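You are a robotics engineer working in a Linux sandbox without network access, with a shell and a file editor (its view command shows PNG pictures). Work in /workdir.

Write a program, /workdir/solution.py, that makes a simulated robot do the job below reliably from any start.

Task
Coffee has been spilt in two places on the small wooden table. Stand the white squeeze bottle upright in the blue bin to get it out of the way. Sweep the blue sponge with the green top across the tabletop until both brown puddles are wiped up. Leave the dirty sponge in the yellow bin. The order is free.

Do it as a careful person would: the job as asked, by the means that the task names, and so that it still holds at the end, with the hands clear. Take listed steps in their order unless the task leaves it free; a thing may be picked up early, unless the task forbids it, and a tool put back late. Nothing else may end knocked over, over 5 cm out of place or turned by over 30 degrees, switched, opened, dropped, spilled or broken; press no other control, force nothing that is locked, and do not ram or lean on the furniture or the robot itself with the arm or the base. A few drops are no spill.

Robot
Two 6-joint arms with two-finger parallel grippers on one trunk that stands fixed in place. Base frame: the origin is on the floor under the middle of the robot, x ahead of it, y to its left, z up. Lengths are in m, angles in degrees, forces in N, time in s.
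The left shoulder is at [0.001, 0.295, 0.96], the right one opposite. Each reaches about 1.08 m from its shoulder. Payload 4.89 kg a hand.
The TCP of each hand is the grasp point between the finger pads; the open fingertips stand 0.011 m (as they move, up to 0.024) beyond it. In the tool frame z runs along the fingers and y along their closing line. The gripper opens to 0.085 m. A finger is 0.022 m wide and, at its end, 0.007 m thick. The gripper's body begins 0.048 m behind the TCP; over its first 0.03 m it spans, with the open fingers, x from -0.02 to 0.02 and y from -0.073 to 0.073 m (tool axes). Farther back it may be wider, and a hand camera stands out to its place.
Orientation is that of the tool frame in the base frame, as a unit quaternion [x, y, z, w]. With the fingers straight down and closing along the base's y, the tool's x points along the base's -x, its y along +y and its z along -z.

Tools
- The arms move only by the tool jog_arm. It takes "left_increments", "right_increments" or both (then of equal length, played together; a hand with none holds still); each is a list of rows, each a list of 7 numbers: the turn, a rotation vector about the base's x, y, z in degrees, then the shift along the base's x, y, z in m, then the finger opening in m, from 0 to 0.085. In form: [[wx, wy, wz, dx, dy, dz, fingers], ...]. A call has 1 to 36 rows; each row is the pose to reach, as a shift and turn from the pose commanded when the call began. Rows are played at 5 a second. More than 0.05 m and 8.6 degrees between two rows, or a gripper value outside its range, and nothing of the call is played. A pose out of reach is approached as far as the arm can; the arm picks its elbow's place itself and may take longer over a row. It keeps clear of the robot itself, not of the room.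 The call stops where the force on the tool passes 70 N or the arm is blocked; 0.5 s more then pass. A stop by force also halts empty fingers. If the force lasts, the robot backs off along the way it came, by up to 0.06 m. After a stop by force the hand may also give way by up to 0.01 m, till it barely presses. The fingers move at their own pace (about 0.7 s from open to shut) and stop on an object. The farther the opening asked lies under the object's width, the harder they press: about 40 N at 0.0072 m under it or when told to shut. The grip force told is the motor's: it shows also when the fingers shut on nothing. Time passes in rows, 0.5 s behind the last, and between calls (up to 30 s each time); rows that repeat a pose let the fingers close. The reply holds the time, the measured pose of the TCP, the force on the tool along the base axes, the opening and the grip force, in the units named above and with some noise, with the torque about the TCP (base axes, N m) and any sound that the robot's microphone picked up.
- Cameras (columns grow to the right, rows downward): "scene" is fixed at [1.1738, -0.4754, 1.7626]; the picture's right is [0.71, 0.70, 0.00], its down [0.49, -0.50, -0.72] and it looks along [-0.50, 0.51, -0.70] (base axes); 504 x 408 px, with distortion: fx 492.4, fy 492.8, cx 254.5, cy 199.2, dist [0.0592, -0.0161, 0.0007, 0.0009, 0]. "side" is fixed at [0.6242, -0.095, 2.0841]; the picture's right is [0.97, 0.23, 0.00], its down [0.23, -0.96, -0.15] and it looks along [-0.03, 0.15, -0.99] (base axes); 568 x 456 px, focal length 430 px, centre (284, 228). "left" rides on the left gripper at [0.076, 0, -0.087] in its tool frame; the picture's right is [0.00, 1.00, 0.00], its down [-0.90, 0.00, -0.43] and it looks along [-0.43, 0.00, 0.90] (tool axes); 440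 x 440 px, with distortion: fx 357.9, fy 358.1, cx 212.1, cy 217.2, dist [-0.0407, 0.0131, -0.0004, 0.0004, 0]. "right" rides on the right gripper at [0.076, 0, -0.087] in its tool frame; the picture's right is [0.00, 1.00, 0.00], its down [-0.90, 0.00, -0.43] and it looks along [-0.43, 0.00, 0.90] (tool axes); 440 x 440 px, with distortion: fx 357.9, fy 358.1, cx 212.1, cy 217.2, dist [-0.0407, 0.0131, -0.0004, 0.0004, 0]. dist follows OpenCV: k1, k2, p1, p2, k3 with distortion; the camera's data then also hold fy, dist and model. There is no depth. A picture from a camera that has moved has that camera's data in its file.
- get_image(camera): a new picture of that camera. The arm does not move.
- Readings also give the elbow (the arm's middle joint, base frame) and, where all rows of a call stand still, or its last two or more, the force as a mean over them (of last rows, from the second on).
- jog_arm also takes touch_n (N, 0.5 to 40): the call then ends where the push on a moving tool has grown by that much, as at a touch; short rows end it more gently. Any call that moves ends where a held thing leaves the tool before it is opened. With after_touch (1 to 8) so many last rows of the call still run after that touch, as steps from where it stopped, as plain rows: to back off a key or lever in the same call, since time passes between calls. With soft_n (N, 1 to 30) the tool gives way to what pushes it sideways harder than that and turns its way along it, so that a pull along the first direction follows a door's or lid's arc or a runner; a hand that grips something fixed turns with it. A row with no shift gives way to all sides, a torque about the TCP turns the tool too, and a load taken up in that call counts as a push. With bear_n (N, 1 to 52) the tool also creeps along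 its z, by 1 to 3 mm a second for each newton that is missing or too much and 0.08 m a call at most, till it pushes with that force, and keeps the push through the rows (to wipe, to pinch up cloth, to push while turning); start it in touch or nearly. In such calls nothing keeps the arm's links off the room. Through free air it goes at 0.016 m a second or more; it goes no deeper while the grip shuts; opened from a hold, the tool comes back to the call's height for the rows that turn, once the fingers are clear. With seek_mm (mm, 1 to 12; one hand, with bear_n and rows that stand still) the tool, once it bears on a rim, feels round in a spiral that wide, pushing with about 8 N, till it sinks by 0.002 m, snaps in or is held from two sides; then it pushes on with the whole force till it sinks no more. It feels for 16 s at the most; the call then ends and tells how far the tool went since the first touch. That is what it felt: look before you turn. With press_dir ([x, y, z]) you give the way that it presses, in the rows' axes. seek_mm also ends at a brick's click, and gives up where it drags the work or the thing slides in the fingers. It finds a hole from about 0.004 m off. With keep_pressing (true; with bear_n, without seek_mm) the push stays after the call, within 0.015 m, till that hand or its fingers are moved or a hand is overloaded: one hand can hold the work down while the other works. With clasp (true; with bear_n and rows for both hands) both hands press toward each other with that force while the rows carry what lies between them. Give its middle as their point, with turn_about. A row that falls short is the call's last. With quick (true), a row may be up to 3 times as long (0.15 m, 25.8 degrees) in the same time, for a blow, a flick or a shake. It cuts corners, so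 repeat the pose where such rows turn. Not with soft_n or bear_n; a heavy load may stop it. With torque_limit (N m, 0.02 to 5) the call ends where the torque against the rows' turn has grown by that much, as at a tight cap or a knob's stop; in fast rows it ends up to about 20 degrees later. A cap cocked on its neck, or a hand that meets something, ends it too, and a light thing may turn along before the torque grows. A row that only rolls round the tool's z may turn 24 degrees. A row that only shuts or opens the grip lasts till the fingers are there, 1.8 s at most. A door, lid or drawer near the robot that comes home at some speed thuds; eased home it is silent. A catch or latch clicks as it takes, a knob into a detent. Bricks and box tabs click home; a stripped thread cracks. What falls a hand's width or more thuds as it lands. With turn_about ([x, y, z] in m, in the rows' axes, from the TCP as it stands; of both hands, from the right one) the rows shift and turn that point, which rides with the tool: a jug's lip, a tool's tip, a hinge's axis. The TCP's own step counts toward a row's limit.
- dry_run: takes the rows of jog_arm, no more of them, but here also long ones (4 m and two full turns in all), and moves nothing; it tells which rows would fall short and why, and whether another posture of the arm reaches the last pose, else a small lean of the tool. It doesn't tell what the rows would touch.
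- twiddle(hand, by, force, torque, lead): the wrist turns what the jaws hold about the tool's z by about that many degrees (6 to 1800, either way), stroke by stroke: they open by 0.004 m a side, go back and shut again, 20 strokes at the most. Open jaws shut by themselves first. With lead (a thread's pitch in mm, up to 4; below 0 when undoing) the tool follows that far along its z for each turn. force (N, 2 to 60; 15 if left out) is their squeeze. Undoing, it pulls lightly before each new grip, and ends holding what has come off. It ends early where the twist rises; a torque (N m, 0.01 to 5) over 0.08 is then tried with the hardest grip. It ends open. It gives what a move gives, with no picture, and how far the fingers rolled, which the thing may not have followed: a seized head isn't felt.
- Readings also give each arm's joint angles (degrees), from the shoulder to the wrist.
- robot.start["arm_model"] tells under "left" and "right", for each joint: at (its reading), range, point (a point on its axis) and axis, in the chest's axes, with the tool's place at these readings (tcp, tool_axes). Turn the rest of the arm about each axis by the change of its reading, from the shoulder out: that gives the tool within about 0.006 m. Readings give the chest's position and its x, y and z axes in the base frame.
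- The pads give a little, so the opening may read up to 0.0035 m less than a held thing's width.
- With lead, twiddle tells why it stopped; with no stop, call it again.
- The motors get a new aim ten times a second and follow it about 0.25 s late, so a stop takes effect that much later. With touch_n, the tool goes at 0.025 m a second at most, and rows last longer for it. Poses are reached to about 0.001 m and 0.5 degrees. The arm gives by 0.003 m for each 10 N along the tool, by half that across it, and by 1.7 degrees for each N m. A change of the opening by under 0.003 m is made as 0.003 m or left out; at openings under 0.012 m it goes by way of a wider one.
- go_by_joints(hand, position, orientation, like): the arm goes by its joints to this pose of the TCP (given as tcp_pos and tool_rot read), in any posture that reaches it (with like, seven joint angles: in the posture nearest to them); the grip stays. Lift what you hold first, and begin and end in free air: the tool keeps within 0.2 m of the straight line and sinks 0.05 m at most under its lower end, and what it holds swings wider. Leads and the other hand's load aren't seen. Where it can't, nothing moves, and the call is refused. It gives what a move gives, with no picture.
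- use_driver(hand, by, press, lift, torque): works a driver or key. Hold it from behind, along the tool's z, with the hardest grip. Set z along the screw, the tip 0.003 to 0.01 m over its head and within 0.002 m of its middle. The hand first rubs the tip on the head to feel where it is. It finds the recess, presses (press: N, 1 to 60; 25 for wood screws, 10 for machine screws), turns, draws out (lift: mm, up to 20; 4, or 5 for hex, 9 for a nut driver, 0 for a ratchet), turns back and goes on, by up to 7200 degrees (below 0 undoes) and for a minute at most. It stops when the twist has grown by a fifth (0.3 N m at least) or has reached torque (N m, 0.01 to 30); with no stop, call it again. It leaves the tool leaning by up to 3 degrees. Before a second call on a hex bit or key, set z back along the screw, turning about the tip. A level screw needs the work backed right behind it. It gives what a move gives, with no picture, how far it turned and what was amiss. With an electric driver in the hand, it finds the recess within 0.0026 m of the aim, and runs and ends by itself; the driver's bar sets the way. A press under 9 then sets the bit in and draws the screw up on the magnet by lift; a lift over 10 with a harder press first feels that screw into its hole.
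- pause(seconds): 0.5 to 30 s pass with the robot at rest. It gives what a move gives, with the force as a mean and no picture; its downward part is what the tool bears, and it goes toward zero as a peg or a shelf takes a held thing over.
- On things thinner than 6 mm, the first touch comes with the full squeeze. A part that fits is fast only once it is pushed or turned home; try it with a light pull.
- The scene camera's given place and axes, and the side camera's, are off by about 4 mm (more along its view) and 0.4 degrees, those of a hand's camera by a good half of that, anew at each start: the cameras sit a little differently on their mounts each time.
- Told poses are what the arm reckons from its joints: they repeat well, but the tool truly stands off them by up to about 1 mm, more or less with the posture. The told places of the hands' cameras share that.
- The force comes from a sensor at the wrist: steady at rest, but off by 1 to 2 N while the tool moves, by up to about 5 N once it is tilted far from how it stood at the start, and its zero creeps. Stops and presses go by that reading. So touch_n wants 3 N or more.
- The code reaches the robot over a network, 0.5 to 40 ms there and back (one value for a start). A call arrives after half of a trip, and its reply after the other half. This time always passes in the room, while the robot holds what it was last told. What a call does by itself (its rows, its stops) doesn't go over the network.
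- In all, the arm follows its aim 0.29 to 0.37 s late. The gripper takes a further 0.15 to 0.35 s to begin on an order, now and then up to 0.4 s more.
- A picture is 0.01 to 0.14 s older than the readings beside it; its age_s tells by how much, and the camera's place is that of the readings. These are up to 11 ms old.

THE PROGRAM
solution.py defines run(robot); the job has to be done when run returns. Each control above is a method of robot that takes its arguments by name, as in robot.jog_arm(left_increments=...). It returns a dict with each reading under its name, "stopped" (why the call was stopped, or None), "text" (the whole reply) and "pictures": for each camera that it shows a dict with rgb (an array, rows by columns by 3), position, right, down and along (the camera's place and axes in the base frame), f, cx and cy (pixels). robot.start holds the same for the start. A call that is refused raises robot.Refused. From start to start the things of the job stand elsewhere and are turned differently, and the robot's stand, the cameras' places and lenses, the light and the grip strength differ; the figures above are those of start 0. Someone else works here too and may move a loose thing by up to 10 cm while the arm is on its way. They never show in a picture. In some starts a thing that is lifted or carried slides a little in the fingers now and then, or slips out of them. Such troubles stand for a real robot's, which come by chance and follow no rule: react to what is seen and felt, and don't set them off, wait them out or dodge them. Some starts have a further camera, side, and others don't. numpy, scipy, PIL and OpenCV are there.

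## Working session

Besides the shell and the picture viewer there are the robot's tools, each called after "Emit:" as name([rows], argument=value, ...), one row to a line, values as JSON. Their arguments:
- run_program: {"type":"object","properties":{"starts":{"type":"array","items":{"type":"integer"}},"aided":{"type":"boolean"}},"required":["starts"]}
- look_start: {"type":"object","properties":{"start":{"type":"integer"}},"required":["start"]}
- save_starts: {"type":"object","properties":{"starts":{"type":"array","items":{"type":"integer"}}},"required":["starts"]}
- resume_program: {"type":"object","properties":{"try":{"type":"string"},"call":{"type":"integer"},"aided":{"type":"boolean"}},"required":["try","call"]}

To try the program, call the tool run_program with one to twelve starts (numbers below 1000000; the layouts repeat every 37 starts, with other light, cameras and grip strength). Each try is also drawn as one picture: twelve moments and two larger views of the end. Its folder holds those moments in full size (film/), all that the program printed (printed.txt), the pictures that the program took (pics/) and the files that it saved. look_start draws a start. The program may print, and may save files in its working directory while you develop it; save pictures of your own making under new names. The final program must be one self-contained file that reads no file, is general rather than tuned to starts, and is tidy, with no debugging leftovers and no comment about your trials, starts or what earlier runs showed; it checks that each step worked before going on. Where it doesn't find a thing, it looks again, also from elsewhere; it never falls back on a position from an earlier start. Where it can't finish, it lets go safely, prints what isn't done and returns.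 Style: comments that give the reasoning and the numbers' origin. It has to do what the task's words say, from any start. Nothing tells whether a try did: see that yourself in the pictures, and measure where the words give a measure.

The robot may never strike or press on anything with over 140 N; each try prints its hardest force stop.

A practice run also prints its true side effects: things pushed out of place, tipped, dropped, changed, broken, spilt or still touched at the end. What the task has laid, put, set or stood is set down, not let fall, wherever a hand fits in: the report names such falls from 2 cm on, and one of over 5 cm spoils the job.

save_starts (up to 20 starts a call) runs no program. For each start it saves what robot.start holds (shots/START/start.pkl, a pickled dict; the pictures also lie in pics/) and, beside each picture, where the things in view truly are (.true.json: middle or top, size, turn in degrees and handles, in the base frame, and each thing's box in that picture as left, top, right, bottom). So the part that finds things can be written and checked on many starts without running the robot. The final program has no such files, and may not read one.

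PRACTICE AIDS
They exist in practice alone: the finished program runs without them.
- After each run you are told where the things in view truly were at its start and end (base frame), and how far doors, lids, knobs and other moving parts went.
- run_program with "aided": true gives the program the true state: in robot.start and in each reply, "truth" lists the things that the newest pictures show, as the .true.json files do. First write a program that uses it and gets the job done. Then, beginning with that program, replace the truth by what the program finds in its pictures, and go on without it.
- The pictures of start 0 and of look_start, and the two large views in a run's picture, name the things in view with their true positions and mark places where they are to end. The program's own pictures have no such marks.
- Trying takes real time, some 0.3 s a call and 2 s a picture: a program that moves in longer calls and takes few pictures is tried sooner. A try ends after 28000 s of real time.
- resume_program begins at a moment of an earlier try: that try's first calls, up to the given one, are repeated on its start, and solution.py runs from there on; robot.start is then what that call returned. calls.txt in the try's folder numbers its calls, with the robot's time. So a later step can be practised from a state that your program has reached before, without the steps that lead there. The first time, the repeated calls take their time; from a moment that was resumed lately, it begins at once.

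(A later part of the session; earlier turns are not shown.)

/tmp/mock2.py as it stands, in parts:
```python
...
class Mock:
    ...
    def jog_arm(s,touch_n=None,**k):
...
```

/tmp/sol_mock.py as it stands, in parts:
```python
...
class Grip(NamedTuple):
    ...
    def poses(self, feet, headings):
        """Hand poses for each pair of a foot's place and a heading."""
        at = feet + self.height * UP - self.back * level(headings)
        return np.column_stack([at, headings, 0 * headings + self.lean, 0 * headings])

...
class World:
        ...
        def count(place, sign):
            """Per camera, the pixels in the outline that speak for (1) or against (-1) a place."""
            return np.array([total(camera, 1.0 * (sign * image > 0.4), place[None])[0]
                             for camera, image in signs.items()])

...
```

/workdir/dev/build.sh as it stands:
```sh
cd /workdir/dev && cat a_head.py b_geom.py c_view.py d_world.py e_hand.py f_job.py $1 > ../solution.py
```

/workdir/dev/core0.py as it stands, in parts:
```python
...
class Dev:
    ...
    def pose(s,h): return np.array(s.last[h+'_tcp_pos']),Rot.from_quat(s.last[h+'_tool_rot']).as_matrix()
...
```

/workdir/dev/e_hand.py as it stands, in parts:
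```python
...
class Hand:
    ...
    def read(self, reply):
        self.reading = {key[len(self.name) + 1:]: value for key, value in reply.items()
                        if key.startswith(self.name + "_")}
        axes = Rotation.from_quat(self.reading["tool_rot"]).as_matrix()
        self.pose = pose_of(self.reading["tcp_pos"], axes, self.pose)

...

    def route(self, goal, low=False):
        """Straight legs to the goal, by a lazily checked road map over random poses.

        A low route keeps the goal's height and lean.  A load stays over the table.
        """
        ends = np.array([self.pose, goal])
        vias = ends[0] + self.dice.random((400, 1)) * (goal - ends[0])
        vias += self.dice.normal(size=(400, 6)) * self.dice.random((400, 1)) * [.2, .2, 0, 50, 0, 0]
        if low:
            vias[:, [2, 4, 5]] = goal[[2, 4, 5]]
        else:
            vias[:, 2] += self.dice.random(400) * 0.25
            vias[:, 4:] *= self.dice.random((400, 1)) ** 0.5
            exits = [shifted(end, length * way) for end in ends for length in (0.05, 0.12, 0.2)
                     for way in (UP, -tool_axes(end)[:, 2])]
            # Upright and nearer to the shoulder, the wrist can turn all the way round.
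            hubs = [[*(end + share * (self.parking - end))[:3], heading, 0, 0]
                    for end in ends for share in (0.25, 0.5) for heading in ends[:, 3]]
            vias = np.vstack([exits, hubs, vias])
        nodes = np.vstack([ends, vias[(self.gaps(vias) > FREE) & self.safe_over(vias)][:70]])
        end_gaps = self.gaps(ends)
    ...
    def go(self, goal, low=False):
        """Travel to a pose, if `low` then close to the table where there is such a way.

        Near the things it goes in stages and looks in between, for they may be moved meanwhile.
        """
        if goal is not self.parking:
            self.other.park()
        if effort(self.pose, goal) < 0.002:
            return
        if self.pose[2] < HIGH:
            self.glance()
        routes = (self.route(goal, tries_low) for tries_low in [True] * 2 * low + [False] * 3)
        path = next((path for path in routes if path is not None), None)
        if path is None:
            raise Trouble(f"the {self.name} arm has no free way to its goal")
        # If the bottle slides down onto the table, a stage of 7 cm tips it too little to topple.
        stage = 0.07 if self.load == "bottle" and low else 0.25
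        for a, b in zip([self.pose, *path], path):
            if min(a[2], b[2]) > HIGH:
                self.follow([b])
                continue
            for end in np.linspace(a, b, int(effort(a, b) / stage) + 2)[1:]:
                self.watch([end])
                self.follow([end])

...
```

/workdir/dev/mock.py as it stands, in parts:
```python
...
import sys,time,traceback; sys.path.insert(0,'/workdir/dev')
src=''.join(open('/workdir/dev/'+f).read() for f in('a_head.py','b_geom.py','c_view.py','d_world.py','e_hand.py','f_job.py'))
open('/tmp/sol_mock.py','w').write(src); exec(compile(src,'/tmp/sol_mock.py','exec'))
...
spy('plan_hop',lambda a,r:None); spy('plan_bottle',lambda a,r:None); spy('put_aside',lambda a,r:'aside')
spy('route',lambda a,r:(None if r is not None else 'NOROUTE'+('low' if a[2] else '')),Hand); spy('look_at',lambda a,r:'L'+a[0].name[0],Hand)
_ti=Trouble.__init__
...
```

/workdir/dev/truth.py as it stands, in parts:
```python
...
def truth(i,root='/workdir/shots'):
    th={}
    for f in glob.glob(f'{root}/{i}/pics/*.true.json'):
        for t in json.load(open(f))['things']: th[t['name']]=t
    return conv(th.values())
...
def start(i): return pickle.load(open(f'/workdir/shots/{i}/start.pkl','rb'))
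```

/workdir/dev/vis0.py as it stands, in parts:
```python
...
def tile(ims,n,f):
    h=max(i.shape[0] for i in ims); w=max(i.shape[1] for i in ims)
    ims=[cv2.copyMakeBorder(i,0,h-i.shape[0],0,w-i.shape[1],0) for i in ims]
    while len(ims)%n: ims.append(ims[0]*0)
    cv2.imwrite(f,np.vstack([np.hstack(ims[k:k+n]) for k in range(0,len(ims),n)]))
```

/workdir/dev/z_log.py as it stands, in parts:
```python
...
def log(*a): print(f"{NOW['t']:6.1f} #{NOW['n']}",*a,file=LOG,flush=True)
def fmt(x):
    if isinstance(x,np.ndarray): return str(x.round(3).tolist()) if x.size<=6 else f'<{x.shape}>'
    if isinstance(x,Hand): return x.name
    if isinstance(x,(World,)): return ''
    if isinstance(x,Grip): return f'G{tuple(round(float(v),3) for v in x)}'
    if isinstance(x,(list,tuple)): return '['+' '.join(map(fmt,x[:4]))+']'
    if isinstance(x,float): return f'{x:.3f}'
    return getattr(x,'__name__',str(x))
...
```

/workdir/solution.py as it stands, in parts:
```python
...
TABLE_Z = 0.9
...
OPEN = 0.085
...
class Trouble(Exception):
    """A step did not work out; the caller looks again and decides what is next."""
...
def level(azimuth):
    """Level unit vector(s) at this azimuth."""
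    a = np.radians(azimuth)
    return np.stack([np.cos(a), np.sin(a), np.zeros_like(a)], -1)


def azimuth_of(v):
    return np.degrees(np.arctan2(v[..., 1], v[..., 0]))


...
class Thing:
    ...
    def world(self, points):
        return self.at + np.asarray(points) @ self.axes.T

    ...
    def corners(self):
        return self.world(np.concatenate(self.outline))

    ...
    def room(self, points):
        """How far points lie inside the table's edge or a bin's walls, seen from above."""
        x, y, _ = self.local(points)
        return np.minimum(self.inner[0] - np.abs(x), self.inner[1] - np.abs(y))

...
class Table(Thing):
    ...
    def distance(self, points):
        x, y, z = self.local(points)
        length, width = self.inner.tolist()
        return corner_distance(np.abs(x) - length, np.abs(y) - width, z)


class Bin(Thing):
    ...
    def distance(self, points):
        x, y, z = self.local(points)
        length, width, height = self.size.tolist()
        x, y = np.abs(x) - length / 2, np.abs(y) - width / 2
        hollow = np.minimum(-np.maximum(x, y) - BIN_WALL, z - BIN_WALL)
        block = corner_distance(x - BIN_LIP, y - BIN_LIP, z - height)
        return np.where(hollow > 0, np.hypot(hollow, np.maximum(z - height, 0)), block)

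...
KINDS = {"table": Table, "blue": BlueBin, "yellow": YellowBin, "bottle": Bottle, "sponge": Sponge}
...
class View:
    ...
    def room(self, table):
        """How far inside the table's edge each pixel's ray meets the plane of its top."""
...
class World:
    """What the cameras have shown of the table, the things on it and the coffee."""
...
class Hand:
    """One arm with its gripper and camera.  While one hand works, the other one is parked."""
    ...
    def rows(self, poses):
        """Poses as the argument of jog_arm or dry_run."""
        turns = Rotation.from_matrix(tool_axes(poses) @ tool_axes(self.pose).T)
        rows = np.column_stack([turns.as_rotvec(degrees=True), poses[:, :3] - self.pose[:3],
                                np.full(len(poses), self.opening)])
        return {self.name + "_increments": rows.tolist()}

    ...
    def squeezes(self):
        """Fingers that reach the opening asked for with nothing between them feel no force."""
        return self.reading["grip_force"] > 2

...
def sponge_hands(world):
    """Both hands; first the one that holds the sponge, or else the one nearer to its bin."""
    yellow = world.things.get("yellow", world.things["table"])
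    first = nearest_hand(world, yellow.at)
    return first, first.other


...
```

```bash
cd /workdir/dev && python - <<'EOF'
def sub(f,a,b):
    s=open(f).read(); assert s.count(a)==1,(f,a,s.count(a)); open(f,'w').write(s.replace(a,b))
sub('e_hand.py','''    def route(self, goal, low=False):
        """Straight legs to the goal, by a lazily checked road map over random poses.

        A low route keeps the goal's height and lean.  A load stays over the table.
        """''','''    def route(self, goal, style):
        """Straight legs to the goal, by a lazily checked road map over random poses.

        A "level" route keeps the goal's height and lean, a "low" one nearly so, and a "free" one
        may go anywhere.  A load stays over the table.
        """''')
sub('e_hand.py','''        if low:
            vias[:, [2, 4, 5]] = goal[[2, 4, 5]]
        else:
''','''        if style == "level":
            vias[:, [2, 4, 5]] = goal[[2, 4, 5]]
        elif style == "low":
            # 2 cm higher clears the sponge, and a few degrees less lean spare the wrist's limit.
            vias[:6] = np.tile(ends, (3, 1))
            vias[:, [2, 4, 5]] = goal[[2, 4, 5]] + [0.02, 0, 0]
            vias[:, 4] *= self.dice.uniform(0.87, 1, 400)
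        else:
''')
sub('e_hand.py','''        routes = (self.route(goal, tries_low) for tries_low in [True] * 2 * low + [False] * 3)
''','''        styles = ["level", "low", "low"] * low + ["free"] * 3
        routes = (self.route(goal, style) for style in styles)
''')
sub('mock.py',"'NOROUTE'+('low' if a[2] else '')","'NO'+a[2]")
EOF
export OMP_NUM_THREADS=1; python mock.py 0 0 35 18 21| cut -c1-400;  python mock.py 1 26 29 | cut -c1-400; sh build.sh z_log.py;  cut -c1-200 ../runs/023_start0/log.txt | sed -n 105,125p; grep -h "ERR" ../runs/023_*/log.txt | grep -o "LOOK [a-z]*\|ERR{.*} unseen" | paste - - | grep "ri\|le" | grep "blue\|yellow" | cut -c1-140 | head -60
```

```text
0:    198s 77c 65l cpu8 Lr pick:r:bo:55/0.112/h300 NOlevel Ll Ll pick:l:sp:45/0.033/h-25 s45 s45 s45 s45 Ll s45 s45 s45 s30 Ll [drop l 17] [drop l 17] [drop l 17]
35:    263s 104c 85l cpu10 Ll pick:l:bo:55/0.112/h270 NOlevel Ll Ll pick:r:sp:45/0.033/h329 aside pick:l:sp:45/0.033/h-15 s0 s0 s0 s0 s15 s15 s300 Ll s270 s270 s270 NOlevel NOlow NOlow Ll [drop l 12] [drop l 12] [drop l 12]
18:    334s 136c 108l cpu13 Lr pick:r:bo:55/0.112/h40 Lr cov0.99 pick:l:sp:45/0.033/h0 aside pick:r:sp:45/0.033/h30 cov0.99 NOlevel NOlow s315 s315 s315 s315 s345 s300 s300 NOlevel NOlow NOlow Lr Lr cov0.98 cov0.98 s345 s345 s360 s345 s345 s345 s360 s345 s330 s360 s345 s345 Lr [drop r 18] [drop r 18] [drop r 18]
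21:    221s 90c 73l cpu7 Lr pick:r:bo:55/0.112/h70 Ll pick:r:sp:45/0.033/h102 aside pick:l:sp:45/0.033/h300 s270 s270 s270 s270 Ll s270 s270 s285 s285 Ll [drop l 34] [drop l 34] [drop l 34]
{'route': 1.4, 'plan_bottle': 0.2, 'look_at': 1.9, 'pick': 0.2, 'plan_hop': 0.1, 'plan_strokes': 1.3, 'plan_discard': 0.4, 'put_aside': 0.2}
26:    234s 93c 78l cpu7 moved:sponge Lr pick:r:bo:55/0.112/h340 NOlevel Lr Ll pick:r:sp:45/0.033/h302 s315 s330 s330 s330 s330 s330 Lr s375 s375 s375 s375 s375 Lr [drop r 21] [drop r 21] [drop r 21]
29:    244s 99c 82l cpu7 moved:blue Lr pick:r:bo:55/0.112/h300 NOlevel Ll Ll Ll pick:r:sp:45/0.033/h147 aside pick:l:sp:45/0.033/h-15 s60 s60 s60 s60 Ll Ll s75 s75 s75 s75 Ll [drop l 29] [drop l 29] [drop l 29]
{'route': 0.5, 'plan_bottle': 0.2, 'look_at': 0.2, 'pick': 0.1, 'plan_hop': 0.2, 'plan_strokes': 1.0, 'plan_discard': 0.3, 'put_aside': 0.2}
 112.3 #163    TRUE bottle [0.679, -0.14, 1.024] 106.0 1
 112.3 #165 LOOK scsiri {'blue': '[0.796, -0.185, 0.9, 54.112, 0.0]'} ERR{'blue': (5, 0.1)} unseen [] coffee 1839 (0.2)
 112.3 #165 seat bottle 0.098 50852
 112.3 #165 seat bottle 0.098 50852
 114.8 #168    TRUE bottle [0.792, -0.181, 1.158] 106.0 1
 114.8 #170 LOOK scsiri   unseen [] coffee 1839 (0.2)
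 114.8 #170 seat bottle 0.0 50852
 120.8 #173 feel_to right [0.789, -0.179, 1.006, 320.0, 55.0, 0.0] -> True [0.789, -0.179, 1.023, 320.295, 54.909, 0.206] (0.0)
 120.8 #173 > let_go right
 122.8 #174 > back_off right
 125.7 #177    TRUE bottle [0.793, -0.181, 1.004] 108.0 0
 125.7 #179 LOOK scsiri {'bottle': '[0.799, -0.187, 0.9, 320.295, 0.0]', 'blue': '[0.796, -0.185, 0.9, 53.812, 0.0]'} ERR{'bottle': (8, 0.0), 'blue': (5, -0.2)} unseen [] coffee 1839 (0.3)
 125.7 #179 > let_go right
 127.6 #180 > persist look_closely  yellow
 127.6 #180 > look_at left <(16, 3)> yellow
 127.6 #180 > go left [0.913, 0.24, 1.142, 300.0, 45.0, 0.0]
 127.6 #180 > go right [0.36, -0.47, 1.28, 180.0, 0.0, 0.0]
 127.6 #182 LOOK scsi   unseen [] coffee 1839 (0.2)
 130.7 #186 LOOK scsi   unseen [] coffee 1839 (0.2)
 133.8 #190 LOOK scsi   unseen [] coffee 1839 (0.2)
 136.9 #194 LOOK scsi   unseen [] coffee 1839 (0.2)
LOOK scrilesi	ERR{'bottle': (1, -0.0), 'blue': (2, -0.8), 'sponge': (2, -1.8), 'yellow': (5, -0.6)} unseen
LOOK scsiri	ERR{'blue': (3, -0.2)} unseen
LOOK scsiri	ERR{'blue': (5, -0.2)} unseen
LOOK scsiri	ERR{'sponge': (3, -0.9), 'blue': (4, -0.2)} unseen
LOOK scsiri	ERR{'blue': (4, 0.1)} unseen
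LOOK scsiri	ERR{'blue': (5, 0.1)} unseen
LOOK scsiri	ERR{'bottle': (8, 0.0), 'blue': (5, -0.2)} unseen
LOOK scsile	ERR{'yellow': (4, -0.3)} unseen
LOOK scsile	ERR{'sponge': (3, -0.5), 'yellow': (2, -0.0)} unseen
LOOK scrilesi	ERR{'blue': (3, -1.0), 'bottle': (7, -0.0), 'yellow': (8, 0.6), 'sponge': (3, -0.2)} unseen
LOOK scsiri	ERR{'blue': (1, -0.7), 'sponge': (1, -0.8)} unseen
LOOK scsiri	ERR{'blue': (2, 0.6), 'bottle': (6, -0.0)} unseen
LOOK scsiri	ERR{'yellow': (4, -0.0)} unseen
LOOK scsiri	ERR{'yellow': (4, -0.9), 'sponge': (1, 0.9)} unseen
LOOK scrilesi	ERR{'bottle': (1, -0.0), 'sponge': (1, -0.7), 'blue': (2, -1.1), 'yellow': (5, -0.9)} unseen
LOOK scsiri	ERR{'blue': (5, -0.2)} unseen
LOOK scsiri	ERR{'blue': (4, -0.5)} unseen
LOOK scsiri	ERR{'bottle': (8, -0.0), 'blue': (4, -0.5)} unseen
LOOK scsiri	ERR{'yellow': (3, -0.9)} unseen
LOOK scsiri	ERR{'yellow': (4, -0.9)} unseen
LOOK scsiri	ERR{'sponge': (2, -1.1), 'yellow': (3, 0.0)} unseen
LOOK scrilesi	ERR{'sponge': (5, -0.6), 'blue': (2, -0.4), 'yellow': (6, -0.6), 'bottle': (1, -0.0)} unseen
LOOK scsiri	ERR{'blue': (2, -0.1)} unseen
LOOK scsiri	ERR{'sponge': (6, 1.8), 'blue': (3, 0.2), 'bottle': (6, -0.0)} unseen
LOOK scsiri	ERR{'yellow': (0, -0.6)} unseen
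LOOK scsiri	ERR{'yellow': (1, -0.6), 'sponge': (2, 1.1)} unseen
LOOK scrilesi	ERR{'blue': (3, 0.4), 'bottle': (3, 0.0), 'sponge': (3, 1.2), 'yellow': (4, 1.3)} unseen
LOOK scsiri	ERR{'blue': (1, 0.1)} unseen
LOOK scsiri	ERR{'blue': (2, 0.1), 'sponge': (2, 4.2), 'bottle': (6, 0.0)} unseen
LOOK scsiri	ERR{'yellow': (3, 0.7)} unseen
LOOK scsiri	ERR{'sponge': (2, -0.4), 'yellow': (2, 0.7)} unseen
LOOK scrilesi	ERR{'bottle': (1, 0.0), 'sponge': (3, -1.7), 'yellow': (4, -0.4), 'blue': (2, -0.2)} unseen
LOOK scsile	ERR{'sponge': (1, -1.1), 'blue': (1, -0.2)} unseen
LOOK scsile	ERR{'sponge': (0, 1.3), 'blue': (1, 0.1)} unseen
LOOK scsile	ERR{'sponge': (1, -1.1), 'blue': (1, -0.2)} unseen
LOOK scsile	ERR{'blue': (1, -0.2)} unseen
LOOK scsile	ERR{'blue': (1, -0.2), 'bottle': (4, -0.0)} unseen
LOOK scsile	ERR{'yellow': (2, -0.7)} unseen
LOOK scsile	ERR{'sponge': (2, 0.7), 'yellow': (1, -0.7)} unseen
```

```bash
cd /workdir/dev && cat > mkfake.py <<'EOF'
import sys; from truth import *
sc=dict(a.split('=') for a in sys.argv[1:])
tab=[(truth(int(i)%37)['bottle'][:2].round(3).tolist()+truth(int(i)%37)['blue'][:2].round(3).tolist(),s) for i,s in sc.items()]
open('z_fake.py','w').write(open('z_log.py').read()+'\nTAB='+repr(tab)+'''
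FAKE={}
_run2=run
def run(robot):
    T={t['name']:t['centre'][:2] for t in robot.start['truth']}
    key=np.array(T.get('squeeze bottle',[0,0])+T.get('parts bin',[0,0]))
    parts=min(TAB,key=lambda r:np.abs(key-r[0]).sum())[1].split(','); log('SCENARIO',parts)
    for p in parts: k,*v=p.split(':'); FAKE[k]=[float(x) for x in v]
    if 'noside' in FAKE: robot.start['pictures'].pop('side',None)
    _run2(robot)
ON={}
def activate(w,name,hand):
    if name not in FAKE or name not in w.things: return
    dist,shift=FAKE.pop(name); real=w.things[name]; rng=np.random.default_rng(1)
    for _ in range(300):
        p=real.place.copy(); p[:3]+=shift*level(azimuth_of(hand.arm.base-real.at)+rng.uniform(-100,100)); p[3]+=rng.uniform(-20,20); t=KINDS[name](p)
        pts=np.concatenate([np.linspace(a,b,6) for a in t.corners()[::3] for b in t.corners()[::3]])
        if w.things['table'].room(t.at)>.06 and all(o.distance(pts).min()>.03 for n,o in w.things.items() if n not in('table',name)) and np.linalg.norm(t.at[:2]-hand.pose[:2])>.15: break
    else: log('NO FAKE'); return
    w.things[name]=t; ON[name]=(t,dist,hand); log('FAKE',name,fmt(real.place),'->',fmt(t.place))
_locate=World.locate
def locate(w,name,spots):
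    if name in ON:
        t,dist,hand=ON[name]
        if np.linalg.norm(hand.pose[:3]-t.at-[0,0,.08])>dist: w.seen.add(name); return
        del ON[name]; log('MOVED NOW',name)
    _locate(w,name,spots)
World.locate=locate
_pick=Hand.pick
def pick(h,name,*a): activate(h.world,name,h); return _pick(h,name,*a)
Hand.pick=pick
_lift=lift_over_rim
def lift_over_rim(h): activate(h.world,'blue',h); return _lift(h)
_disc=discard_sponge
def discard_sponge(w): activate(w,'yellow',sponge_hands(w)[0]); return _disc(w)
def drop(h,tilt=0):
    log('DROP',h.load,fmt(h.pose)); keep=h.opening
    if tilt: _follow(h,[h.pose+[0,0,0,0,-tilt,0]])
    for h.opening in (OPEN,keep): h.read(h.world.robot.jog_arm(**h.rows(np.tile(h.pose,(6,1)))))
    h.world.stale=True
    if not h.squeezes(): raise Trouble('dev drop')
_follow=Hand.follow; N={'b':0,'s':0}
def follow(h,path,step=.03):
    if h.load=='bottle' and step==.045 and 'dropbeside' in FAKE:
        t,=FAKE.pop('dropbeside'); _follow(h,path[:1],step); drop(h,t)
    _follow(h,path,step)
    if h.load=='bottle' and step==.045 and 'dropin' in FAKE: t,=FAKE.pop('dropin'); drop(h,t)
    if h.load=='bottle' and step==.03 and 'droplow' in FAKE: t,=FAKE.pop('droplow'); drop(h,t)
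    if h.load=='sponge' and step==.03 and 'dropsponge' in FAKE and h.pose[2]>TABLE_Z+FAKE['dropsponge'][0]: t=FAKE.pop('dropsponge')[1]; drop(h,t)
Hand.follow=follow
''')
EOF
python mkfake.py 1=bottle:0.22:0.08,sponge:0.2:0.09,yellow:0.22:0.08 3=blue:0.24:0.08,sponge:0.3:0.05,noside 10=bottle:0.3:0.05,blue:0.2:0.05,yellow:0.3:0.09,noside 12=dropbeside:0,dropsponge:0.12:0 14=droplow:0,dropin:0,dropsponge:0.05:0 20=dropbeside:35,noside; sh build.sh z_fake.py; python -c "
import ast;ast.parse(open('/workdir/solution.py').read())"; for i in $(seq 0 36); do ls /workdir/shots/$i/pics | grep -q side && echo -n "$i " ; done
```

```text
0 1 2 3 4 5 6 7 8 9 10 11 12 13 14 15 16 17 18 19 20 21 22 23 24 25 26 27 28 29 30 31 32 33 34 35 36 
```

Emit:
run_program(starts=[1,3,10,12,14,20], aided=true)

```text
start 1: the program ran to its end; ended at 212 s after 229 calls; force stops 0; side effects: none; picture: runs/024_start1/film.png
truly, at the start (base frame, m): squeeze bottle middle [0.691, -0.073, 1.0], turned -66.0 degrees; parts bin middle [0.774, -0.166, 0.955], turned -135.0 degrees; sponge middle [0.46, -0.054, 0.916]; reject cell bin middle [0.983, 0.085, 0.945], turned -134.0 degrees
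truly, at the end (base frame, m): squeeze bottle middle [0.778, -0.164, 1.004], turned -64.0 degrees; parts bin middle [0.774, -0.166, 0.955], turned -135.0 degrees; sponge middle [0.983, 0.09, 0.92]; reject cell bin middle [0.982, 0.091, 0.945], turned -134.0 degrees

start 3: the program ran to its end; ended at 510 s after 446 calls; force stops 0; side effects: bench sponge was laid on the spill, not wiped over it; picture: runs/024_start3/film.png
truly, at the start (base frame, m): squeeze bottle middle [0.697, -0.107, 1.0], turned -57.0 degrees; parts bin middle [0.883, -0.029, 0.955], turned 149.0 degrees; sponge middle [0.729, -0.298, 0.916]; reject cell bin middle [1.036, 0.162, 0.945], turned -128.0 degrees
truly, at the end (base frame, m): squeeze bottle middle [0.885, -0.028, 1.004], turned -48.0 degrees; parts bin middle [0.883, -0.029, 0.955], turned 149.0 degrees; sponge middle [0.77, -0.31, 0.916]; reject cell bin middle [1.036, 0.162, 0.945], turned -128.0 degrees
A step had to be given up: the fingers shut without the sponge.
A step had to be given up: the fingers shut without the sponge.
A step had to be given up: the fingers shut without the sponge.
A step had to be given up: the fingers shut without the sponge.
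Not done: some coffee is still on the table.
Not done: the sponge is not in the yellow bin.

start 10: the program ran to its end; ended at 226 s after 216 calls; force stops 0; side effects: none; picture: runs/024_start10/film.png
truly, at the start (base frame, m): squeeze bottle middle [0.711, 0.014, 1.0], turned -164.0 degrees; parts bin middle [0.8, -0.114, 0.955], turned -124.0 degrees; sponge middle [0.523, -0.099, 0.916]; reject cell bin middle [1.029, 0.103, 0.945], turned -73.0 degrees
truly, at the end (base frame, m): squeeze bottle middle [0.8, -0.114, 1.004], turned -174.0 degrees; parts bin middle [0.8, -0.114, 0.955], turned -124.0 degrees; sponge middle [1.021, 0.1, 0.92]; reject cell bin middle [1.029, 0.103, 0.945], turned -73.0 degrees

start 12: the program ran to its end; ended at 334 s after 416 calls; force stops 0; side effects: none; picture: runs/024_start12/film.png
truly, at the start (base frame, m): squeeze bottle middle [0.371, 0.001, 1.0], turned 73.0 degrees; parts bin middle [0.728, -0.102, 0.955], turned -130.0 degrees; sponge middle [0.461, -0.117, 0.916]; reject cell bin middle [0.986, 0.032, 0.945], turned -71.0 degrees
truly, at the end (base frame, m): squeeze bottle middle [0.744, -0.111, 1.004], turned 107.0 degrees; parts bin middle [0.744, -0.111, 0.955], turned -130.0 degrees; sponge middle [0.987, 0.008, 0.92]; reject cell bin middle [0.986, 0.032, 0.945], turned -71.0 degrees

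start 14: the program ran to its end; ended at 353 s after 389 calls; force stops 0; side effects: far bottle was dropped, not set down; squeeze bottle was let fall 13 cm into its place; picture: runs/024_start14/film.png
truly, at the start (base frame, m): squeeze bottle middle [0.647, 0.135, 1.0], turned -160.0 degrees; parts bin middle [0.723, -0.162, 0.955], turned -171.0 degrees; sponge middle [0.551, -0.005, 0.916]; reject cell bin middle [1.006, 0.086, 0.945], turned 71.0 degrees
truly, at the end (base frame, m): squeeze bottle middle [0.745, -0.155, 1.004], turned -128.0 degrees; parts bin middle [0.745, -0.155, 0.955], turned -173.0 degrees; sponge middle [1.003, 0.104, 0.92]; reject cell bin middle [1.006, 0.086, 0.945], turned 71.0 degrees

start 20: the program ran to its end; ended at 317 s after 319 calls; force stops 0; side effects: none; picture: runs/024_start20/film.png
truly, at the start (base frame, m): squeeze bottle middle [0.525, -0.087, 1.0], turned -65.0 degrees; parts bin middle [0.78, -0.189, 0.955], turned -113.0 degrees; sponge middle [0.622, -0.022, 0.916]; reject cell bin middle [1.034, 0.092, 0.945], turned -67.0 degrees
truly, at the end (base frame, m): squeeze bottle middle [0.78, -0.19, 1.004], turned -76.0 degrees; parts bin middle [0.78, -0.189, 0.955], turned -113.0 degrees; sponge middle [1.029, 0.076, 0.92]; reject cell bin middle [1.034, 0.092, 0.945], turned -67.0 degrees
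```

```bash
cd /workdir/runs; for d in 024_*; do echo "== $d"; grep "TROUBLE\|STOP\|SOUND\|REFUSED\|PRINT\|FAKE\|MOVED\|DROP\|SCEN" $d/log.txt | cut -c1-200 | head -14; done; grep -n "pick . *sponge\|pick [a-z]* sponge" 024_start3/log.txt | head -2; awk '/FAKE sponge/{f=1} f' 024_start3/log.txt | cut -c1-220 | head -60
```

```text
== 024_start1
   0.0 #0 SCENARIO ['bottle:0.22:0.08', 'sponge:0.2:0.09', 'yellow:0.22:0.08']
  13.8 #11 NO FAKE
  62.6 #66 FAKE sponge [0.461, -0.055, 0.916, 85.012, 0.0] -> [0.4, 0.012, 0.916, 103.031, 0.0]
  70.8 #79 MOVED NOW sponge
 177.3 #187 FAKE yellow [0.981, 0.089, 0.9, 45.787, 0.0] -> [0.905, 0.113, 0.9, 63.806, 0.0]
 182.1 #196 MOVED NOW yellow
== 024_start10
   0.0 #0 SCENARIO ['bottle:0.3:0.05', 'blue:0.2:0.05', 'yellow:0.3:0.09', 'noside']
  14.5 #15 FAKE bottle [0.709, 0.017, 0.9, 0.0, 0.0] -> [0.669, -0.013, 0.9, 18.019, 0.0]
  17.0 #18 MOVED NOW bottle
  31.3 #35 FAKE blue [0.799, -0.115, 0.9, 56.1, 0.0] -> [0.753, -0.136, 0.9, 74.119, 0.0]
  31.3 #37 MOVED NOW blue
 183.1 #179 FAKE yellow [1.028, 0.104, 0.9, 106.762, 0.0] -> [0.942, 0.128, 0.9, 124.781, 0.0]
 187.2 #182 MOVED NOW yellow
== 024_start12
   0.0 #0 SCENARIO ['dropbeside:0', 'dropsponge:0.12:0']
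  43.2 #73 DROP bottle [0.63, -0.019, 1.172, 319.871, 55.061, -0.059]
  45.4 #74 SOUND heard: thud
  47.6 #75 TROUBLE dev drop
 225.2 #300 DROP sponge [0.696, 0.181, 1.065, 264.951, 35.105, -0.103]
 227.6 #301 SOUND heard: thud
 230.2 #302 TROUBLE dev drop
== 024_start14
   0.0 #0 SCENARIO ['droplow:0', 'dropin:0', 'dropsponge:0.05:0']
  34.5 #44 DROP bottle [0.666, 0.082, 1.042, 280.235, 54.968, -0.201]
  39.4 #49 TROUBLE the bottle has slid in the fingers
  74.2 #101 DROP bottle [0.724, -0.154, 1.177, 279.83, 55.013, -0.089]
  76.5 #102 SOUND heard: thud
  79.1 #103 TROUBLE dev drop
 145.7 #176 DROP sponge [0.711, 0.132, 0.97, 214.876, 44.984, -0.077]
 151.1 #178 TROUBLE dev drop
== 024_start20
   0.0 #0 SCENARIO ['dropbeside:35', 'noside']
  41.0 #50 DROP bottle [0.662, -0.147, 1.173, -20.147, 55.06, -0.022]
  45.3 #53 SOUND heard: thud
  47.5 #54 TROUBLE dev drop
== 024_start3
   0.0 #0 SCENARIO ['blue:0.24:0.08', 'sponge:0.3:0.05', 'noside']
  29.7 #31 FAKE blue [0.883, -0.028, 0.9, -31.612, 0.0] -> [0.827, 0.029, 0.9, -13.667, 0.0]
  29.7 #33 MOVED NOW blue
  33.5 #41 TROUBLE the bottle has slid in the fingers
 102.3 #116 FAKE sponge [0.73, -0.299, 0.916, 121.838, 0.0] -> [0.753, -0.255, 0.916, 139.783, 0.0]
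 102.3 #116 TROUBLE the left hand cannot get at the sponge
 138.5 #146 TROUBLE the fingers shut without the sponge
 158.3 #161 TROUBLE the fingers shut without the sponge
 178.1 #176 TROUBLE the fingers shut without the sponge
 198.1 #191 TROUBLE the fingers shut without the sponge
 205.1 #197 PRINT A step had to be given up: the fingers shut without the sponge.
 217.4 #206 TROUBLE the fingers shut without the sponge
 236.1 #221 TROUBLE the fingers shut without the sponge
 255.5 #236 TROUBLE the fingers shut without the sponge
103: 102.3 #116 > pick left sponge G(45.0, 0.033, 0.026, 0.034) [0.689, 0.206, 0.941, 315.0, 45.0, 0.0]
111: 110.1 #122 > pick right sponge G(45.0, 0.033, 0.026, 0.034)
 102.3 #116 FAKE sponge [0.73, -0.299, 0.916, 121.838, 0.0] -> [0.753, -0.255, 0.916, 139.783, 0.0]
 102.3 #116 > pick left sponge G(45.0, 0.033, 0.026, 0.034) [0.689, 0.206, 0.941, 315.0, 45.0, 0.0]
 102.3 #116 TROUBLE the left hand cannot get at the sponge
 102.3 #116 > recover 
 102.3 #116 > let_go left 0.085
 105.5 #117 > back_off left
 108.4 #119 > let_go left
 110.1 #122 LOOK scle {'sponge': '[0.753, -0.255, 0.916, 139.783, 0.0]'} ERR{'sponge': (49, 18.9)} unseen [] coffee 1867 (0.3)
 110.1 #122 > pass_on  sponge [G(45.0, 0.033, 0.026, 0.034) G(25.0, 0.035, 0.0, 0.034) G(25.0, 0.035, 0.02, 0.034) G(25.0, 0.035, -0.02, 0.034)] left G(45.0, 0.033, 0.026, 0.034)
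 110.1 #122 > pick right sponge G(45.0, 0.033, 0.026, 0.034)
 110.1 #122 > go right [0.669, -0.184, 1.018, 319.783, 45.0, 0.0]
 110.1 #122 > go left [0.36, 0.47, 1.28, 180.0, 0.0, 0.0]
 114.6 #125 LOOK sc   unseen [] coffee 1867 (0.1)
 117.5 #128 LOOK sc   unseen [] coffee 1867 (0.1)
 120.3 #131 LOOK sc   unseen [] coffee 1867 (0.1)
 123.2 #134 LOOK sc   unseen [] coffee 1867 (0.1)
 126.0 #137 LOOK sc   unseen [] coffee 1867 (0.1)
 128.9 #141 LOOK scri   unseen [] coffee 1867 (0.2)
 131.1 #144 LOOK sc   unseen [] coffee 1867 (0.1)
 135.9 #145 feel_to right [0.734, -0.238, 0.933, 319.783, 45.0, 0.0] -> False [0.734, -0.238, 0.934, 319.759, 45.061, 0.104] (0.0)
 138.5 #146 TROUBLE the fingers shut without the sponge
 138.5 #146 > recover 
 138.5 #146 > let_go right 0.085
 141.0 #147 > back_off right
 143.9 #149 > let_go right
 145.5 #151    TRUE sponge [0.77, -0.31, 0.916] 135.9 None
 145.5 #152 LOOK scri   unseen [] coffee 1867 (0.2)
 145.5 #152 > pass_on  sponge [G(45.0, 0.033, 0.026, 0.034) G(25.0, 0.035, 0.0, 0.034) G(25.0, 0.035, 0.02, 0.034) G(25.0, 0.035, -0.02, 0.034)] left G(45.0, 0.033, 0.026, 0.034)
 145.5 #152 > pick right sponge G(45.0, 0.033, 0.026, 0.034)
 145.5 #152 > go right [0.669, -0.184, 1.018, 319.783, 45.0, 0.0]
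 148.8 #156 LOOK scri   unseen [] coffee 1867 (0.3)
 151.0 #159 LOOK sc   unseen [] coffee 1867 (0.2)
 155.8 #160 feel_to right [0.734, -0.238, 0.933, 319.783, 45.0, 0.0] -> False [0.734, -0.238, 0.933, 320.15, 45.128, 0.1] (0.0)
 158.3 #161 TROUBLE the fingers shut without the sponge
 158.3 #161 > recover 
 158.3 #161 > let_go right 0.085
 160.8 #162 > back_off right
 163.6 #164 > let_go right
 165.3 #167 LOOK scri   unseen [] coffee 1867 (0.3)
 165.3 #167 > pass_on  sponge [G(45.0, 0.033, 0.026, 0.034) G(25.0, 0.035, 0.0, 0.034) G(25.0, 0.035, 0.02, 0.034) G(25.0, 0.035, -0.02, 0.034)] left G(45.0, 0.033, 0.026, 0.034)
 165.3 #167 > pick right sponge G(45.0, 0.033, 0.026, 0.034)
 165.3 #167 > go right [0.669, -0.184, 1.018, 319.783, 45.0, 0.0]
 168.4 #171 LOOK scri   unseen [] coffee 1867 (0.3)
 170.7 #174 LOOK sc   unseen [] coffee 1867 (0.1)
 175.7 #175 feel_to right [0.734, -0.238, 0.933, 319.783, 45.0, 0.0] -> False [0.734, -0.238, 0.933, 319.603, 44.983, 0.009] (0.0)
 178.1 #176 TROUBLE the fingers shut without the sponge
 178.1 #176 > recover 
 178.1 #176 > let_go right 0.085
 180.6 #177 > back_off right
 183.5 #179 > let_go right
 185.1 #182 LOOK scri   unseen [] coffee 1867 (0.3)
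 185.1 #182 > pass_on  sponge [G(45.0, 0.033, 0.026, 0.034) G(25.0, 0.035, 0.0, 0.034) G(25.0, 0.035, 0.02, 0.034) G(25.0, 0.035, -0.02, 0.034)] left G(45.0, 0.033, 0.026, 0.034)
 185.1 #182 > pick right sponge G(45.0, 0.033, 0.026, 0.034)
 185.1 #182 > go right [0.669, -0.184, 1.018, 319.783, 45.0, 0.0]
 188.6 #186 LOOK scri   unseen [] coffee 1867 (0.3)
 190.8 #189 LOOK sc   unseen [] coffee 1867 (0.1)
 195.7 #190 feel_to right [0.734, -0.238, 0.933, 319.783, 45.0, 0.0] -> False [0.734, -0.238, 0.933, 320.015, 44.909, -0.045] (0.0)
 198.1 #191 TROUBLE the fingers shut without the sponge
 198.1 #191 > recover 
 198.1 #191 > let_go right 0.085
```

```bash
cd /workdir/runs; for x in "1 yellow" "12 blue" "14 blue"; do set -- $x; echo "=== $1"; grep -B7 -A3 "TRUE $2" 024_start$1/log.txt | tail -n +8 | cut -c1-210 | head -40; done; echo === 3; grep -B12 -A4 "TROUBLE the bottle has slid" 024_start3/log.txt | cut -c1-200
```

```text
=== 1
   0.0 #0 > go left [0.36, 0.47, 1.28, 180.0, 0.0, 0.0]
--
 184.7 #201 LOOK scsile {'yellow': '[0.99, 0.095, 0.9, 139.106, 0.0]'} ERR{'yellow': (12, -86.9)} unseen [] coffee 0 (0.2)
 184.7 #201 seat sponge 0.044 45581
 184.7 #201 plan_discard left -> [[0.97, 0.102, 0.97, 330.745, 30.0, -10.0] [0.97, 0.102, 1.077, 330.745, 30.0, -10.0] 0.017]  (0.3)
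 184.7 #201 > go left [0.97, 0.102, 1.077, 330.745, 30.0, -10.0]
 193.4 #204 feel_to left [0.97, 0.102, 0.97, 330.745, 30.0, -10.0] -> False [0.971, 0.102, 0.97, 330.606, 29.924, -9.783] (0.0)
 193.4 #204 > let_go left 0.068
 199.4 #208    TRUE sponge [0.983, 0.09, 0.92] 137.7 None
 199.4 #208    TRUE yellow [0.982, 0.091, 0.945] -134.0 0
 199.4 #210 LOOK scsile {'yellow': '[0.985, 0.096, 0.9, 144.206, 0.0]', 'sponge': '[0.983, 0.094, 0.916, 318.006, 0.0]'} ERR{'yellow': (6, -81.8), 'sponge': (4, 0.3)} unseen [] coffee 0 (0.3)
 199.4 #210 > let_go left
 201.8 #211 > persist withdraw 
=== 12
  47.6 #75 TROUBLE dev drop
  47.6 #75 > recover 
  49.1 #76 still_holds left -> False  (0.0)
  49.1 #76 > let_go left 0.085
  51.4 #77 > back_off left
  54.2 #79 > let_go left
  55.8 #81    TRUE bottle [0.672, 0.088, 0.934] 151.0 90
  55.8 #81    TRUE blue [0.744, -0.111, 0.955] -130.0 0
  55.8 #83 LOOK scsile {'blue': '[0.744, -0.111, 0.9, 50.062, 0.0]', 'bottle': '[0.662, 0.065, 0.9, 319.871, 0.0]'} ERR{'blue': (0, 0.1), 'bottle': (25, -0.0)} unseen [] coffee 1797 (0.3)
  55.8 #83 plan_bottle  -> [left G(55.0, 0.112, 0.008, 0.058) [0.738, -0.106, 1.016, 320.0, 55.0, 0.0]]  (0.2)
  55.8 #83 > look_at left <(16, 3)> blue
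=== 14
  79.1 #103 TROUBLE dev drop
  79.1 #103 > recover 
  80.6 #104 still_holds left -> False  (0.0)
  80.6 #104 > let_go left 0.085
  82.7 #105 > back_off left
  85.7 #107 > let_go left
  87.4 #109    TRUE bottle [0.781, -0.132, 1.006] -111.0 35
  87.4 #109    TRUE blue [0.746, -0.157, 0.955] -173.0 0
  87.4 #111 LOOK scsile {'bottle': '[0.784, -0.15, 0.9, 279.83, 0.0]', 'blue': '[0.748, -0.16, 0.9, 6.825, 0.0]'} ERR{'bottle': (18, 0.0), 'blue': (3, -0.2)} unseen [] coffee 1811 (0.3)
  87.4 #111 plan_bottle  -> [right G(55.0, 0.122, 0.008, 0.058) [0.744, -0.167, 1.026, 60.0, 55.0, 0.0]]  (0.2)
  87.4 #111 > look_at right <(16, 3)> blue
--
 304.9 #334 LOOK scsi   unseen [] coffee 0 (0.2)
 309.0 #338 LOOK scsi   unseen [] coffee 0 (0.2)
 312.8 #342 LOOK scsi   unseen [] coffee 0 (0.2)
 315.4 #347 LOOK scsile {'bottle': '[0.728, -0.154, 0.92, 24.925, 35.762]', 'blue': '[0.745, -0.154, 0.9, 6.825, 0.0]'} ERR{'bottle': (57, -0.0), 'blue': (3, -0.2)} unseen [] coffee 0 (0.3)
 317.8 #351 LOOK scsi   unseen [] coffee 0 (0.2)
 323.0 #352 feel_to left [0.793, -0.125, 1.032, 24.925, 32.238, 0.0] -> False [0.793, -0.125, 1.032, 24.955, 31.964, -0.178] (0.0)
 325.3 #354    TRUE bottle [0.78, -0.13, 1.005] -109.0 35
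 325.3 #354    TRUE blue [0.745, -0.155, 0.955] -173.0 0
 325.3 #356 LOOK scsile {'bottle': None}  unseen [] coffee 0 (0.4)
 327.3 #358 > go left [0.74, -0.159, 1.066, 10.0, 68.0, 0.0]
 327.3 #359    TRUE bottle [0.779, -0.129, 1.035] -110.0 34
=== 3
  29.7 #31 > go right [0.765, -0.083, 1.042, 80.0, 55.0, 0.0]
  29.7 #32    TRUE bottle [0.698, -0.107, 1.029] -57.0 0
  29.7 #33 MOVED NOW blue
  29.7 #33 LOOK scri {'blue': '[0.882, -0.029, 0.9, -32.267, 0.0]'} ERR{'blue': (1, -1.3)} unseen [] coffee 1818 (0.2)
  29.7 #33 seat bottle 0.002 49606
  29.7 #33 seat bottle 0.002 49606
  31.3 #36    TRUE bottle [0.732, -0.092, 1.029] -51.0 0
  31.3 #37 LOOK scri   unseen [] coffee 1880 (0.1)
  31.3 #37 seat bottle 0.001 49606
  33.5 #40    TRUE bottle [0.767, -0.075, 1.024] -44.0 1
  33.5 #41 LOOK scri   unseen [] coffee 1873 (0.2)
  33.5 #41 seat bottle 0.123 49606
  33.5 #41 TROUBLE the bottle has slid in the fingers
  33.5 #41 > recover 
  35.2 #42 still_holds right -> True  (0.0)
  35.2 #42 seat bottle 0.123 49606
  35.2 #42 > put_aside right
```

```bash
cd /workdir/runs; echo == 20; awk '/DROP/{f=1} f' 024_start20/log.txt | grep -v "seat\|LOOK [a-z]*   unseen" | cut -c1-230 | head -48; echo == 12; awk '/DROP/{f=1} f' 024_start12/log.txt | grep -v "seat\|LOOK [a-z]*   unseen" | cut -c1-230 | head -22
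```

```text
== 20
  41.0 #50 DROP bottle [0.662, -0.147, 1.173, -20.147, 55.06, -0.022]
  45.3 #53 SOUND heard: thud
  47.5 #54 TROUBLE dev drop
  47.5 #54 > recover 
  49.0 #55 still_holds left -> False  (0.0)
  49.0 #55 > let_go left 0.085
  51.1 #56 > back_off left
  54.0 #58 > let_go left
  55.6 #60    TRUE bottle [0.484, -0.068, 0.934] -115.0 90
  55.6 #61 LOOK scle {'blue': '[0.782, -0.19, 0.9, 66.413, 0.0]', 'bottle': '[0.525, -0.087, 0.9, -19.787, 0.0]', 'sponge': '[0.623, -0.024, 0.916, 58.275, 0.0]'} ERR{'blue': (3, -0.6), 'bottle': (46, -0.0), 'sponge': (2, 0.2)} un
  55.6 #61 plan_bottle  -> [left G(55.0, 0.112, 0.008, 0.058) [0.775, -0.188, 1.016, -20.0, 55.0, 0.0]]  (0.1)
  55.6 #61 > look_at left <(16, 3)> blue
  55.6 #61 > go left [0.692, -0.157, 1.203, -20.0, 25.0, 0.0]
  57.6 #65 LOOK scle {'blue': '[0.781, -0.19, 0.9, 66.712, 0.0]', 'bottle': '[0.575, -0.11, 0.934, 155.8, 91.575]', 'sponge': '[0.623, -0.022, 0.916, 57.675, 0.0]'} ERR{'blue': (2, -0.3), 'bottle': (100, -0.0), 'sponge': (1, -0.4)
  57.6 #65 plan_bottle  -> [right G(55.0, 0.122, 0.008, 0.058) [0.784, -0.197, 1.026, 110.0, 55.0, 0.0]]  (0.1)
  57.6 #65 > pass_on  bottle [G(55.0, 0.112, 0.008, 0.058) G(55.0, 0.122, 0.008, 0.058) G(68.0, 0.122, 0.008, 0.058) G(68.0, 0.132, 0.008, 0.058)] right G(55.0, 0.122, 0.008, 0.058)
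  57.6 #65 > pick left bottle G(55.0, 0.112, 0.008, 0.058)
  57.6 #65 > go left [0.407, -0.035, 1.035, 155.8, -36.575, 0.0]
  68.2 #75 LOOK scle {'bottle': '[0.573, -0.108, 0.934, 154.6, 90.675]', 'sponge': '[0.619, -0.02, 0.916, 57.675, 0.0]'} ERR{'bottle': (97, 0.0), 'sponge': (4, -0.4)} unseen [] coffee 1886 (0.2)
  75.0 #79 feel_to left [0.471, -0.06, 0.941, 154.6, -35.675, 0.0] -> False [0.471, -0.059, 0.941, 154.639, -35.489, -0.358] (0.0)
  77.3 #81    TRUE bottle [0.485, -0.066, 0.934] -115.0 90
  77.3 #82 LOOK scle {'bottle': None}  unseen ['sponge'] coffee 1886 (0.2)
  79.0 #84 > put_aside left right G(55.0, 0.122, 0.008, 0.058)
  80.1 #86 > go left [0.47, -0.05, 1.042, 165.0, 55.0, 0.0]
  80.1 #87    TRUE bottle [0.486, -0.067, 0.964] -115.0 90
  82.4 #91    TRUE bottle [0.48, -0.058, 0.993] -94.0 74
  84.1 #95    TRUE bottle [0.474, -0.048, 1.024] -77.0 58
  85.7 #99    TRUE bottle [0.466, -0.04, 1.055] -65.0 42
  87.5 #103    TRUE bottle [0.465, -0.044, 1.04] -57.0 21
  87.5 #104 LOOK scle {'sponge': '[0.622, -0.017, 0.916, 62.775, 0.0]'} ERR{'sponge': (5, 4.7)} unseen [] coffee 1859 (0.1)
  92.2 #107 feel_to left [0.47, -0.05, 1.002, 165.0, 55.0, 0.0] -> True [0.47, -0.05, 1.015, 165.248, 54.885, 0.02] (0.0)
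  92.2 #107 > let_go left
  94.5 #108 > back_off left
  96.4 #111    TRUE bottle [0.462, -0.048, 1.0] -55.0 0
  96.4 #112 LOOK scle {'bottle': '[0.463, -0.046, 0.9, 165.248, 0.0]'} ERR{'bottle': (2, 0.0)} unseen [] coffee 1859 (0.2)
  96.4 #112 plan_bottle  -> [left G(55.0, 0.112, 0.008, 0.058) [0.774, -0.187, 1.016, -20.0, 55.0, 0.0]]  (0.3)
  96.4 #112 > pick left bottle G(55.0, 0.112, 0.008, 0.058) [0.774, -0.187, 1.016, -20.0, 55.0, 0.0]
  96.4 #112 > go left [0.356, -0.046, 1.081, 0.0, 55.0, 0.0]
 106.9 #122 LOOK scle {'bottle': '[0.464, -0.049, 0.9, 165.248, 0.0]', 'sponge': '[0.621, -0.023, 0.916, 56.475, 0.0]'} ERR{'bottle': (3, 0.0), 'sponge': (2, -1.6)} unseen [] coffee 1735 (0.1)
 113.8 #126 feel_to left [0.456, -0.049, 1.012, 0.0, 55.0, 0.0] -> False [0.456, -0.05, 1.012, 0.256, 55.128, -0.004] (0.0)
 115.8 #128    TRUE bottle [0.463, -0.05, 1.0] -56.0 0
 115.8 #129 LOOK scle {'bottle': None}  unseen [] coffee 1766 (0.1)
 117.7 #131 plan_hop left -> [[0.661, -0.146, 1.042, -20.0, 55.0, 0.0] [0.774, -0.187, 1.016, -20.0, 55.0, 0.0]]  (0.1)
 117.7 #131 > go left [0.661, -0.146, 1.042, -20.0, 55.0, 0.0]
 117.7 #132    TRUE bottle [0.463, -0.049, 1.03] -56.0 0
 119.2 #136    TRUE bottle [0.506, -0.073, 1.03] -59.0 0
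 120.7 #140    TRUE bottle [0.549, -0.097, 1.03] -63.0 1
 120.7 #141 LOOK scle {'blue': '[0.78, -0.191, 0.9, 66.713, 0.0]'} ERR{'blue': (2, -0.3)} unseen [] coffee 1777 (0.1)
== 12
  43.2 #73 DROP bottle [0.63, -0.019, 1.172, 319.871, 55.061, -0.059]
  45.4 #74 SOUND heard: thud
  47.6 #75 TROUBLE dev drop
  47.6 #75 > recover 
  49.1 #76 still_holds left -> False  (0.0)
  49.1 #76 > let_go left 0.085
  51.4 #77 > back_off left
  54.2 #79 > let_go left
  55.8 #81    TRUE bottle [0.672, 0.088, 0.934] 151.0 90
  55.8 #81    TRUE blue [0.744, -0.111, 0.955] -130.0 0
  55.8 #83 LOOK scsile {'blue': '[0.744, -0.111, 0.9, 50.062, 0.0]', 'bottle': '[0.662, 0.065, 0.9, 319.871, 0.0]'} ERR{'blue': (0, 0.1), 'bottle': (25, -0.0)} unseen [] coffee 1797 (0.3)
  55.8 #83 plan_bottle  -> [left G(55.0, 0.112, 0.008, 0.058) [0.738, -0.106, 1.016, 320.0, 55.0, 0.0]]  (0.2)
  55.8 #83 > look_at left <(16, 3)> blue
  55.8 #83 > go left [0.681, -0.058, 1.135, 320.0, 25.0, 0.0]
  58.3 #88 LOOK scsile {'blue': '[0.744, -0.11, 0.9, 50.362, 0.0]', 'bottle': '[0.626, 0.016, 0.929, 40.212, 57.587]'} ERR{'blue': (1, 0.4), 'bottle': (86, 0.0)} unseen [] coffee 1796 (0.5)
  58.3 #88 plan_bottle  -> [left G(55.0, 0.112, 0.008, 0.058) [0.736, -0.109, 1.016, -10.0, 55.0, 0.0]]  (0.1)
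  58.3 #88 > pass_on  bottle [G(55.0, 0.112, 0.008, 0.058) G(55.0, 0.122, 0.008, 0.058) G(68.0, 0.122, 0.008, 0.058) G(68.0, 0.132, 0.008, 0.058)] left G(55.0, 0.112, 0.008, 0.058)
  58.3 #88 > pick left bottle G(55.0, 0.112, 0.008, 0.058)
  58.3 #88 > go left [0.699, 0.078, 1.115, 40.212, -2.587, 0.0]
  62.9 #92 LOOK scsi {'bottle': '[0.624, -0.02, 0.934, 63.012, 81.288]'} ERR{'bottle': (119, -0.0)} unseen [] coffee 1796 (0.2)
  71.0 #101 LOOK scsile {'bottle': '[0.624, -0.001, 0.934, 62.412, 92.388]', 'sponge': '[0.457, -0.12, 0.916, 187.538, 0.0]'} ERR{'bottle': (101, -0.0), 'sponge': (5, 1.1)} unseen [] coffee 1811 (0.3)
  71.0 #101 > go left [0.709, 0.163, 1.033, 62.412, -37.388, 0.0]
```

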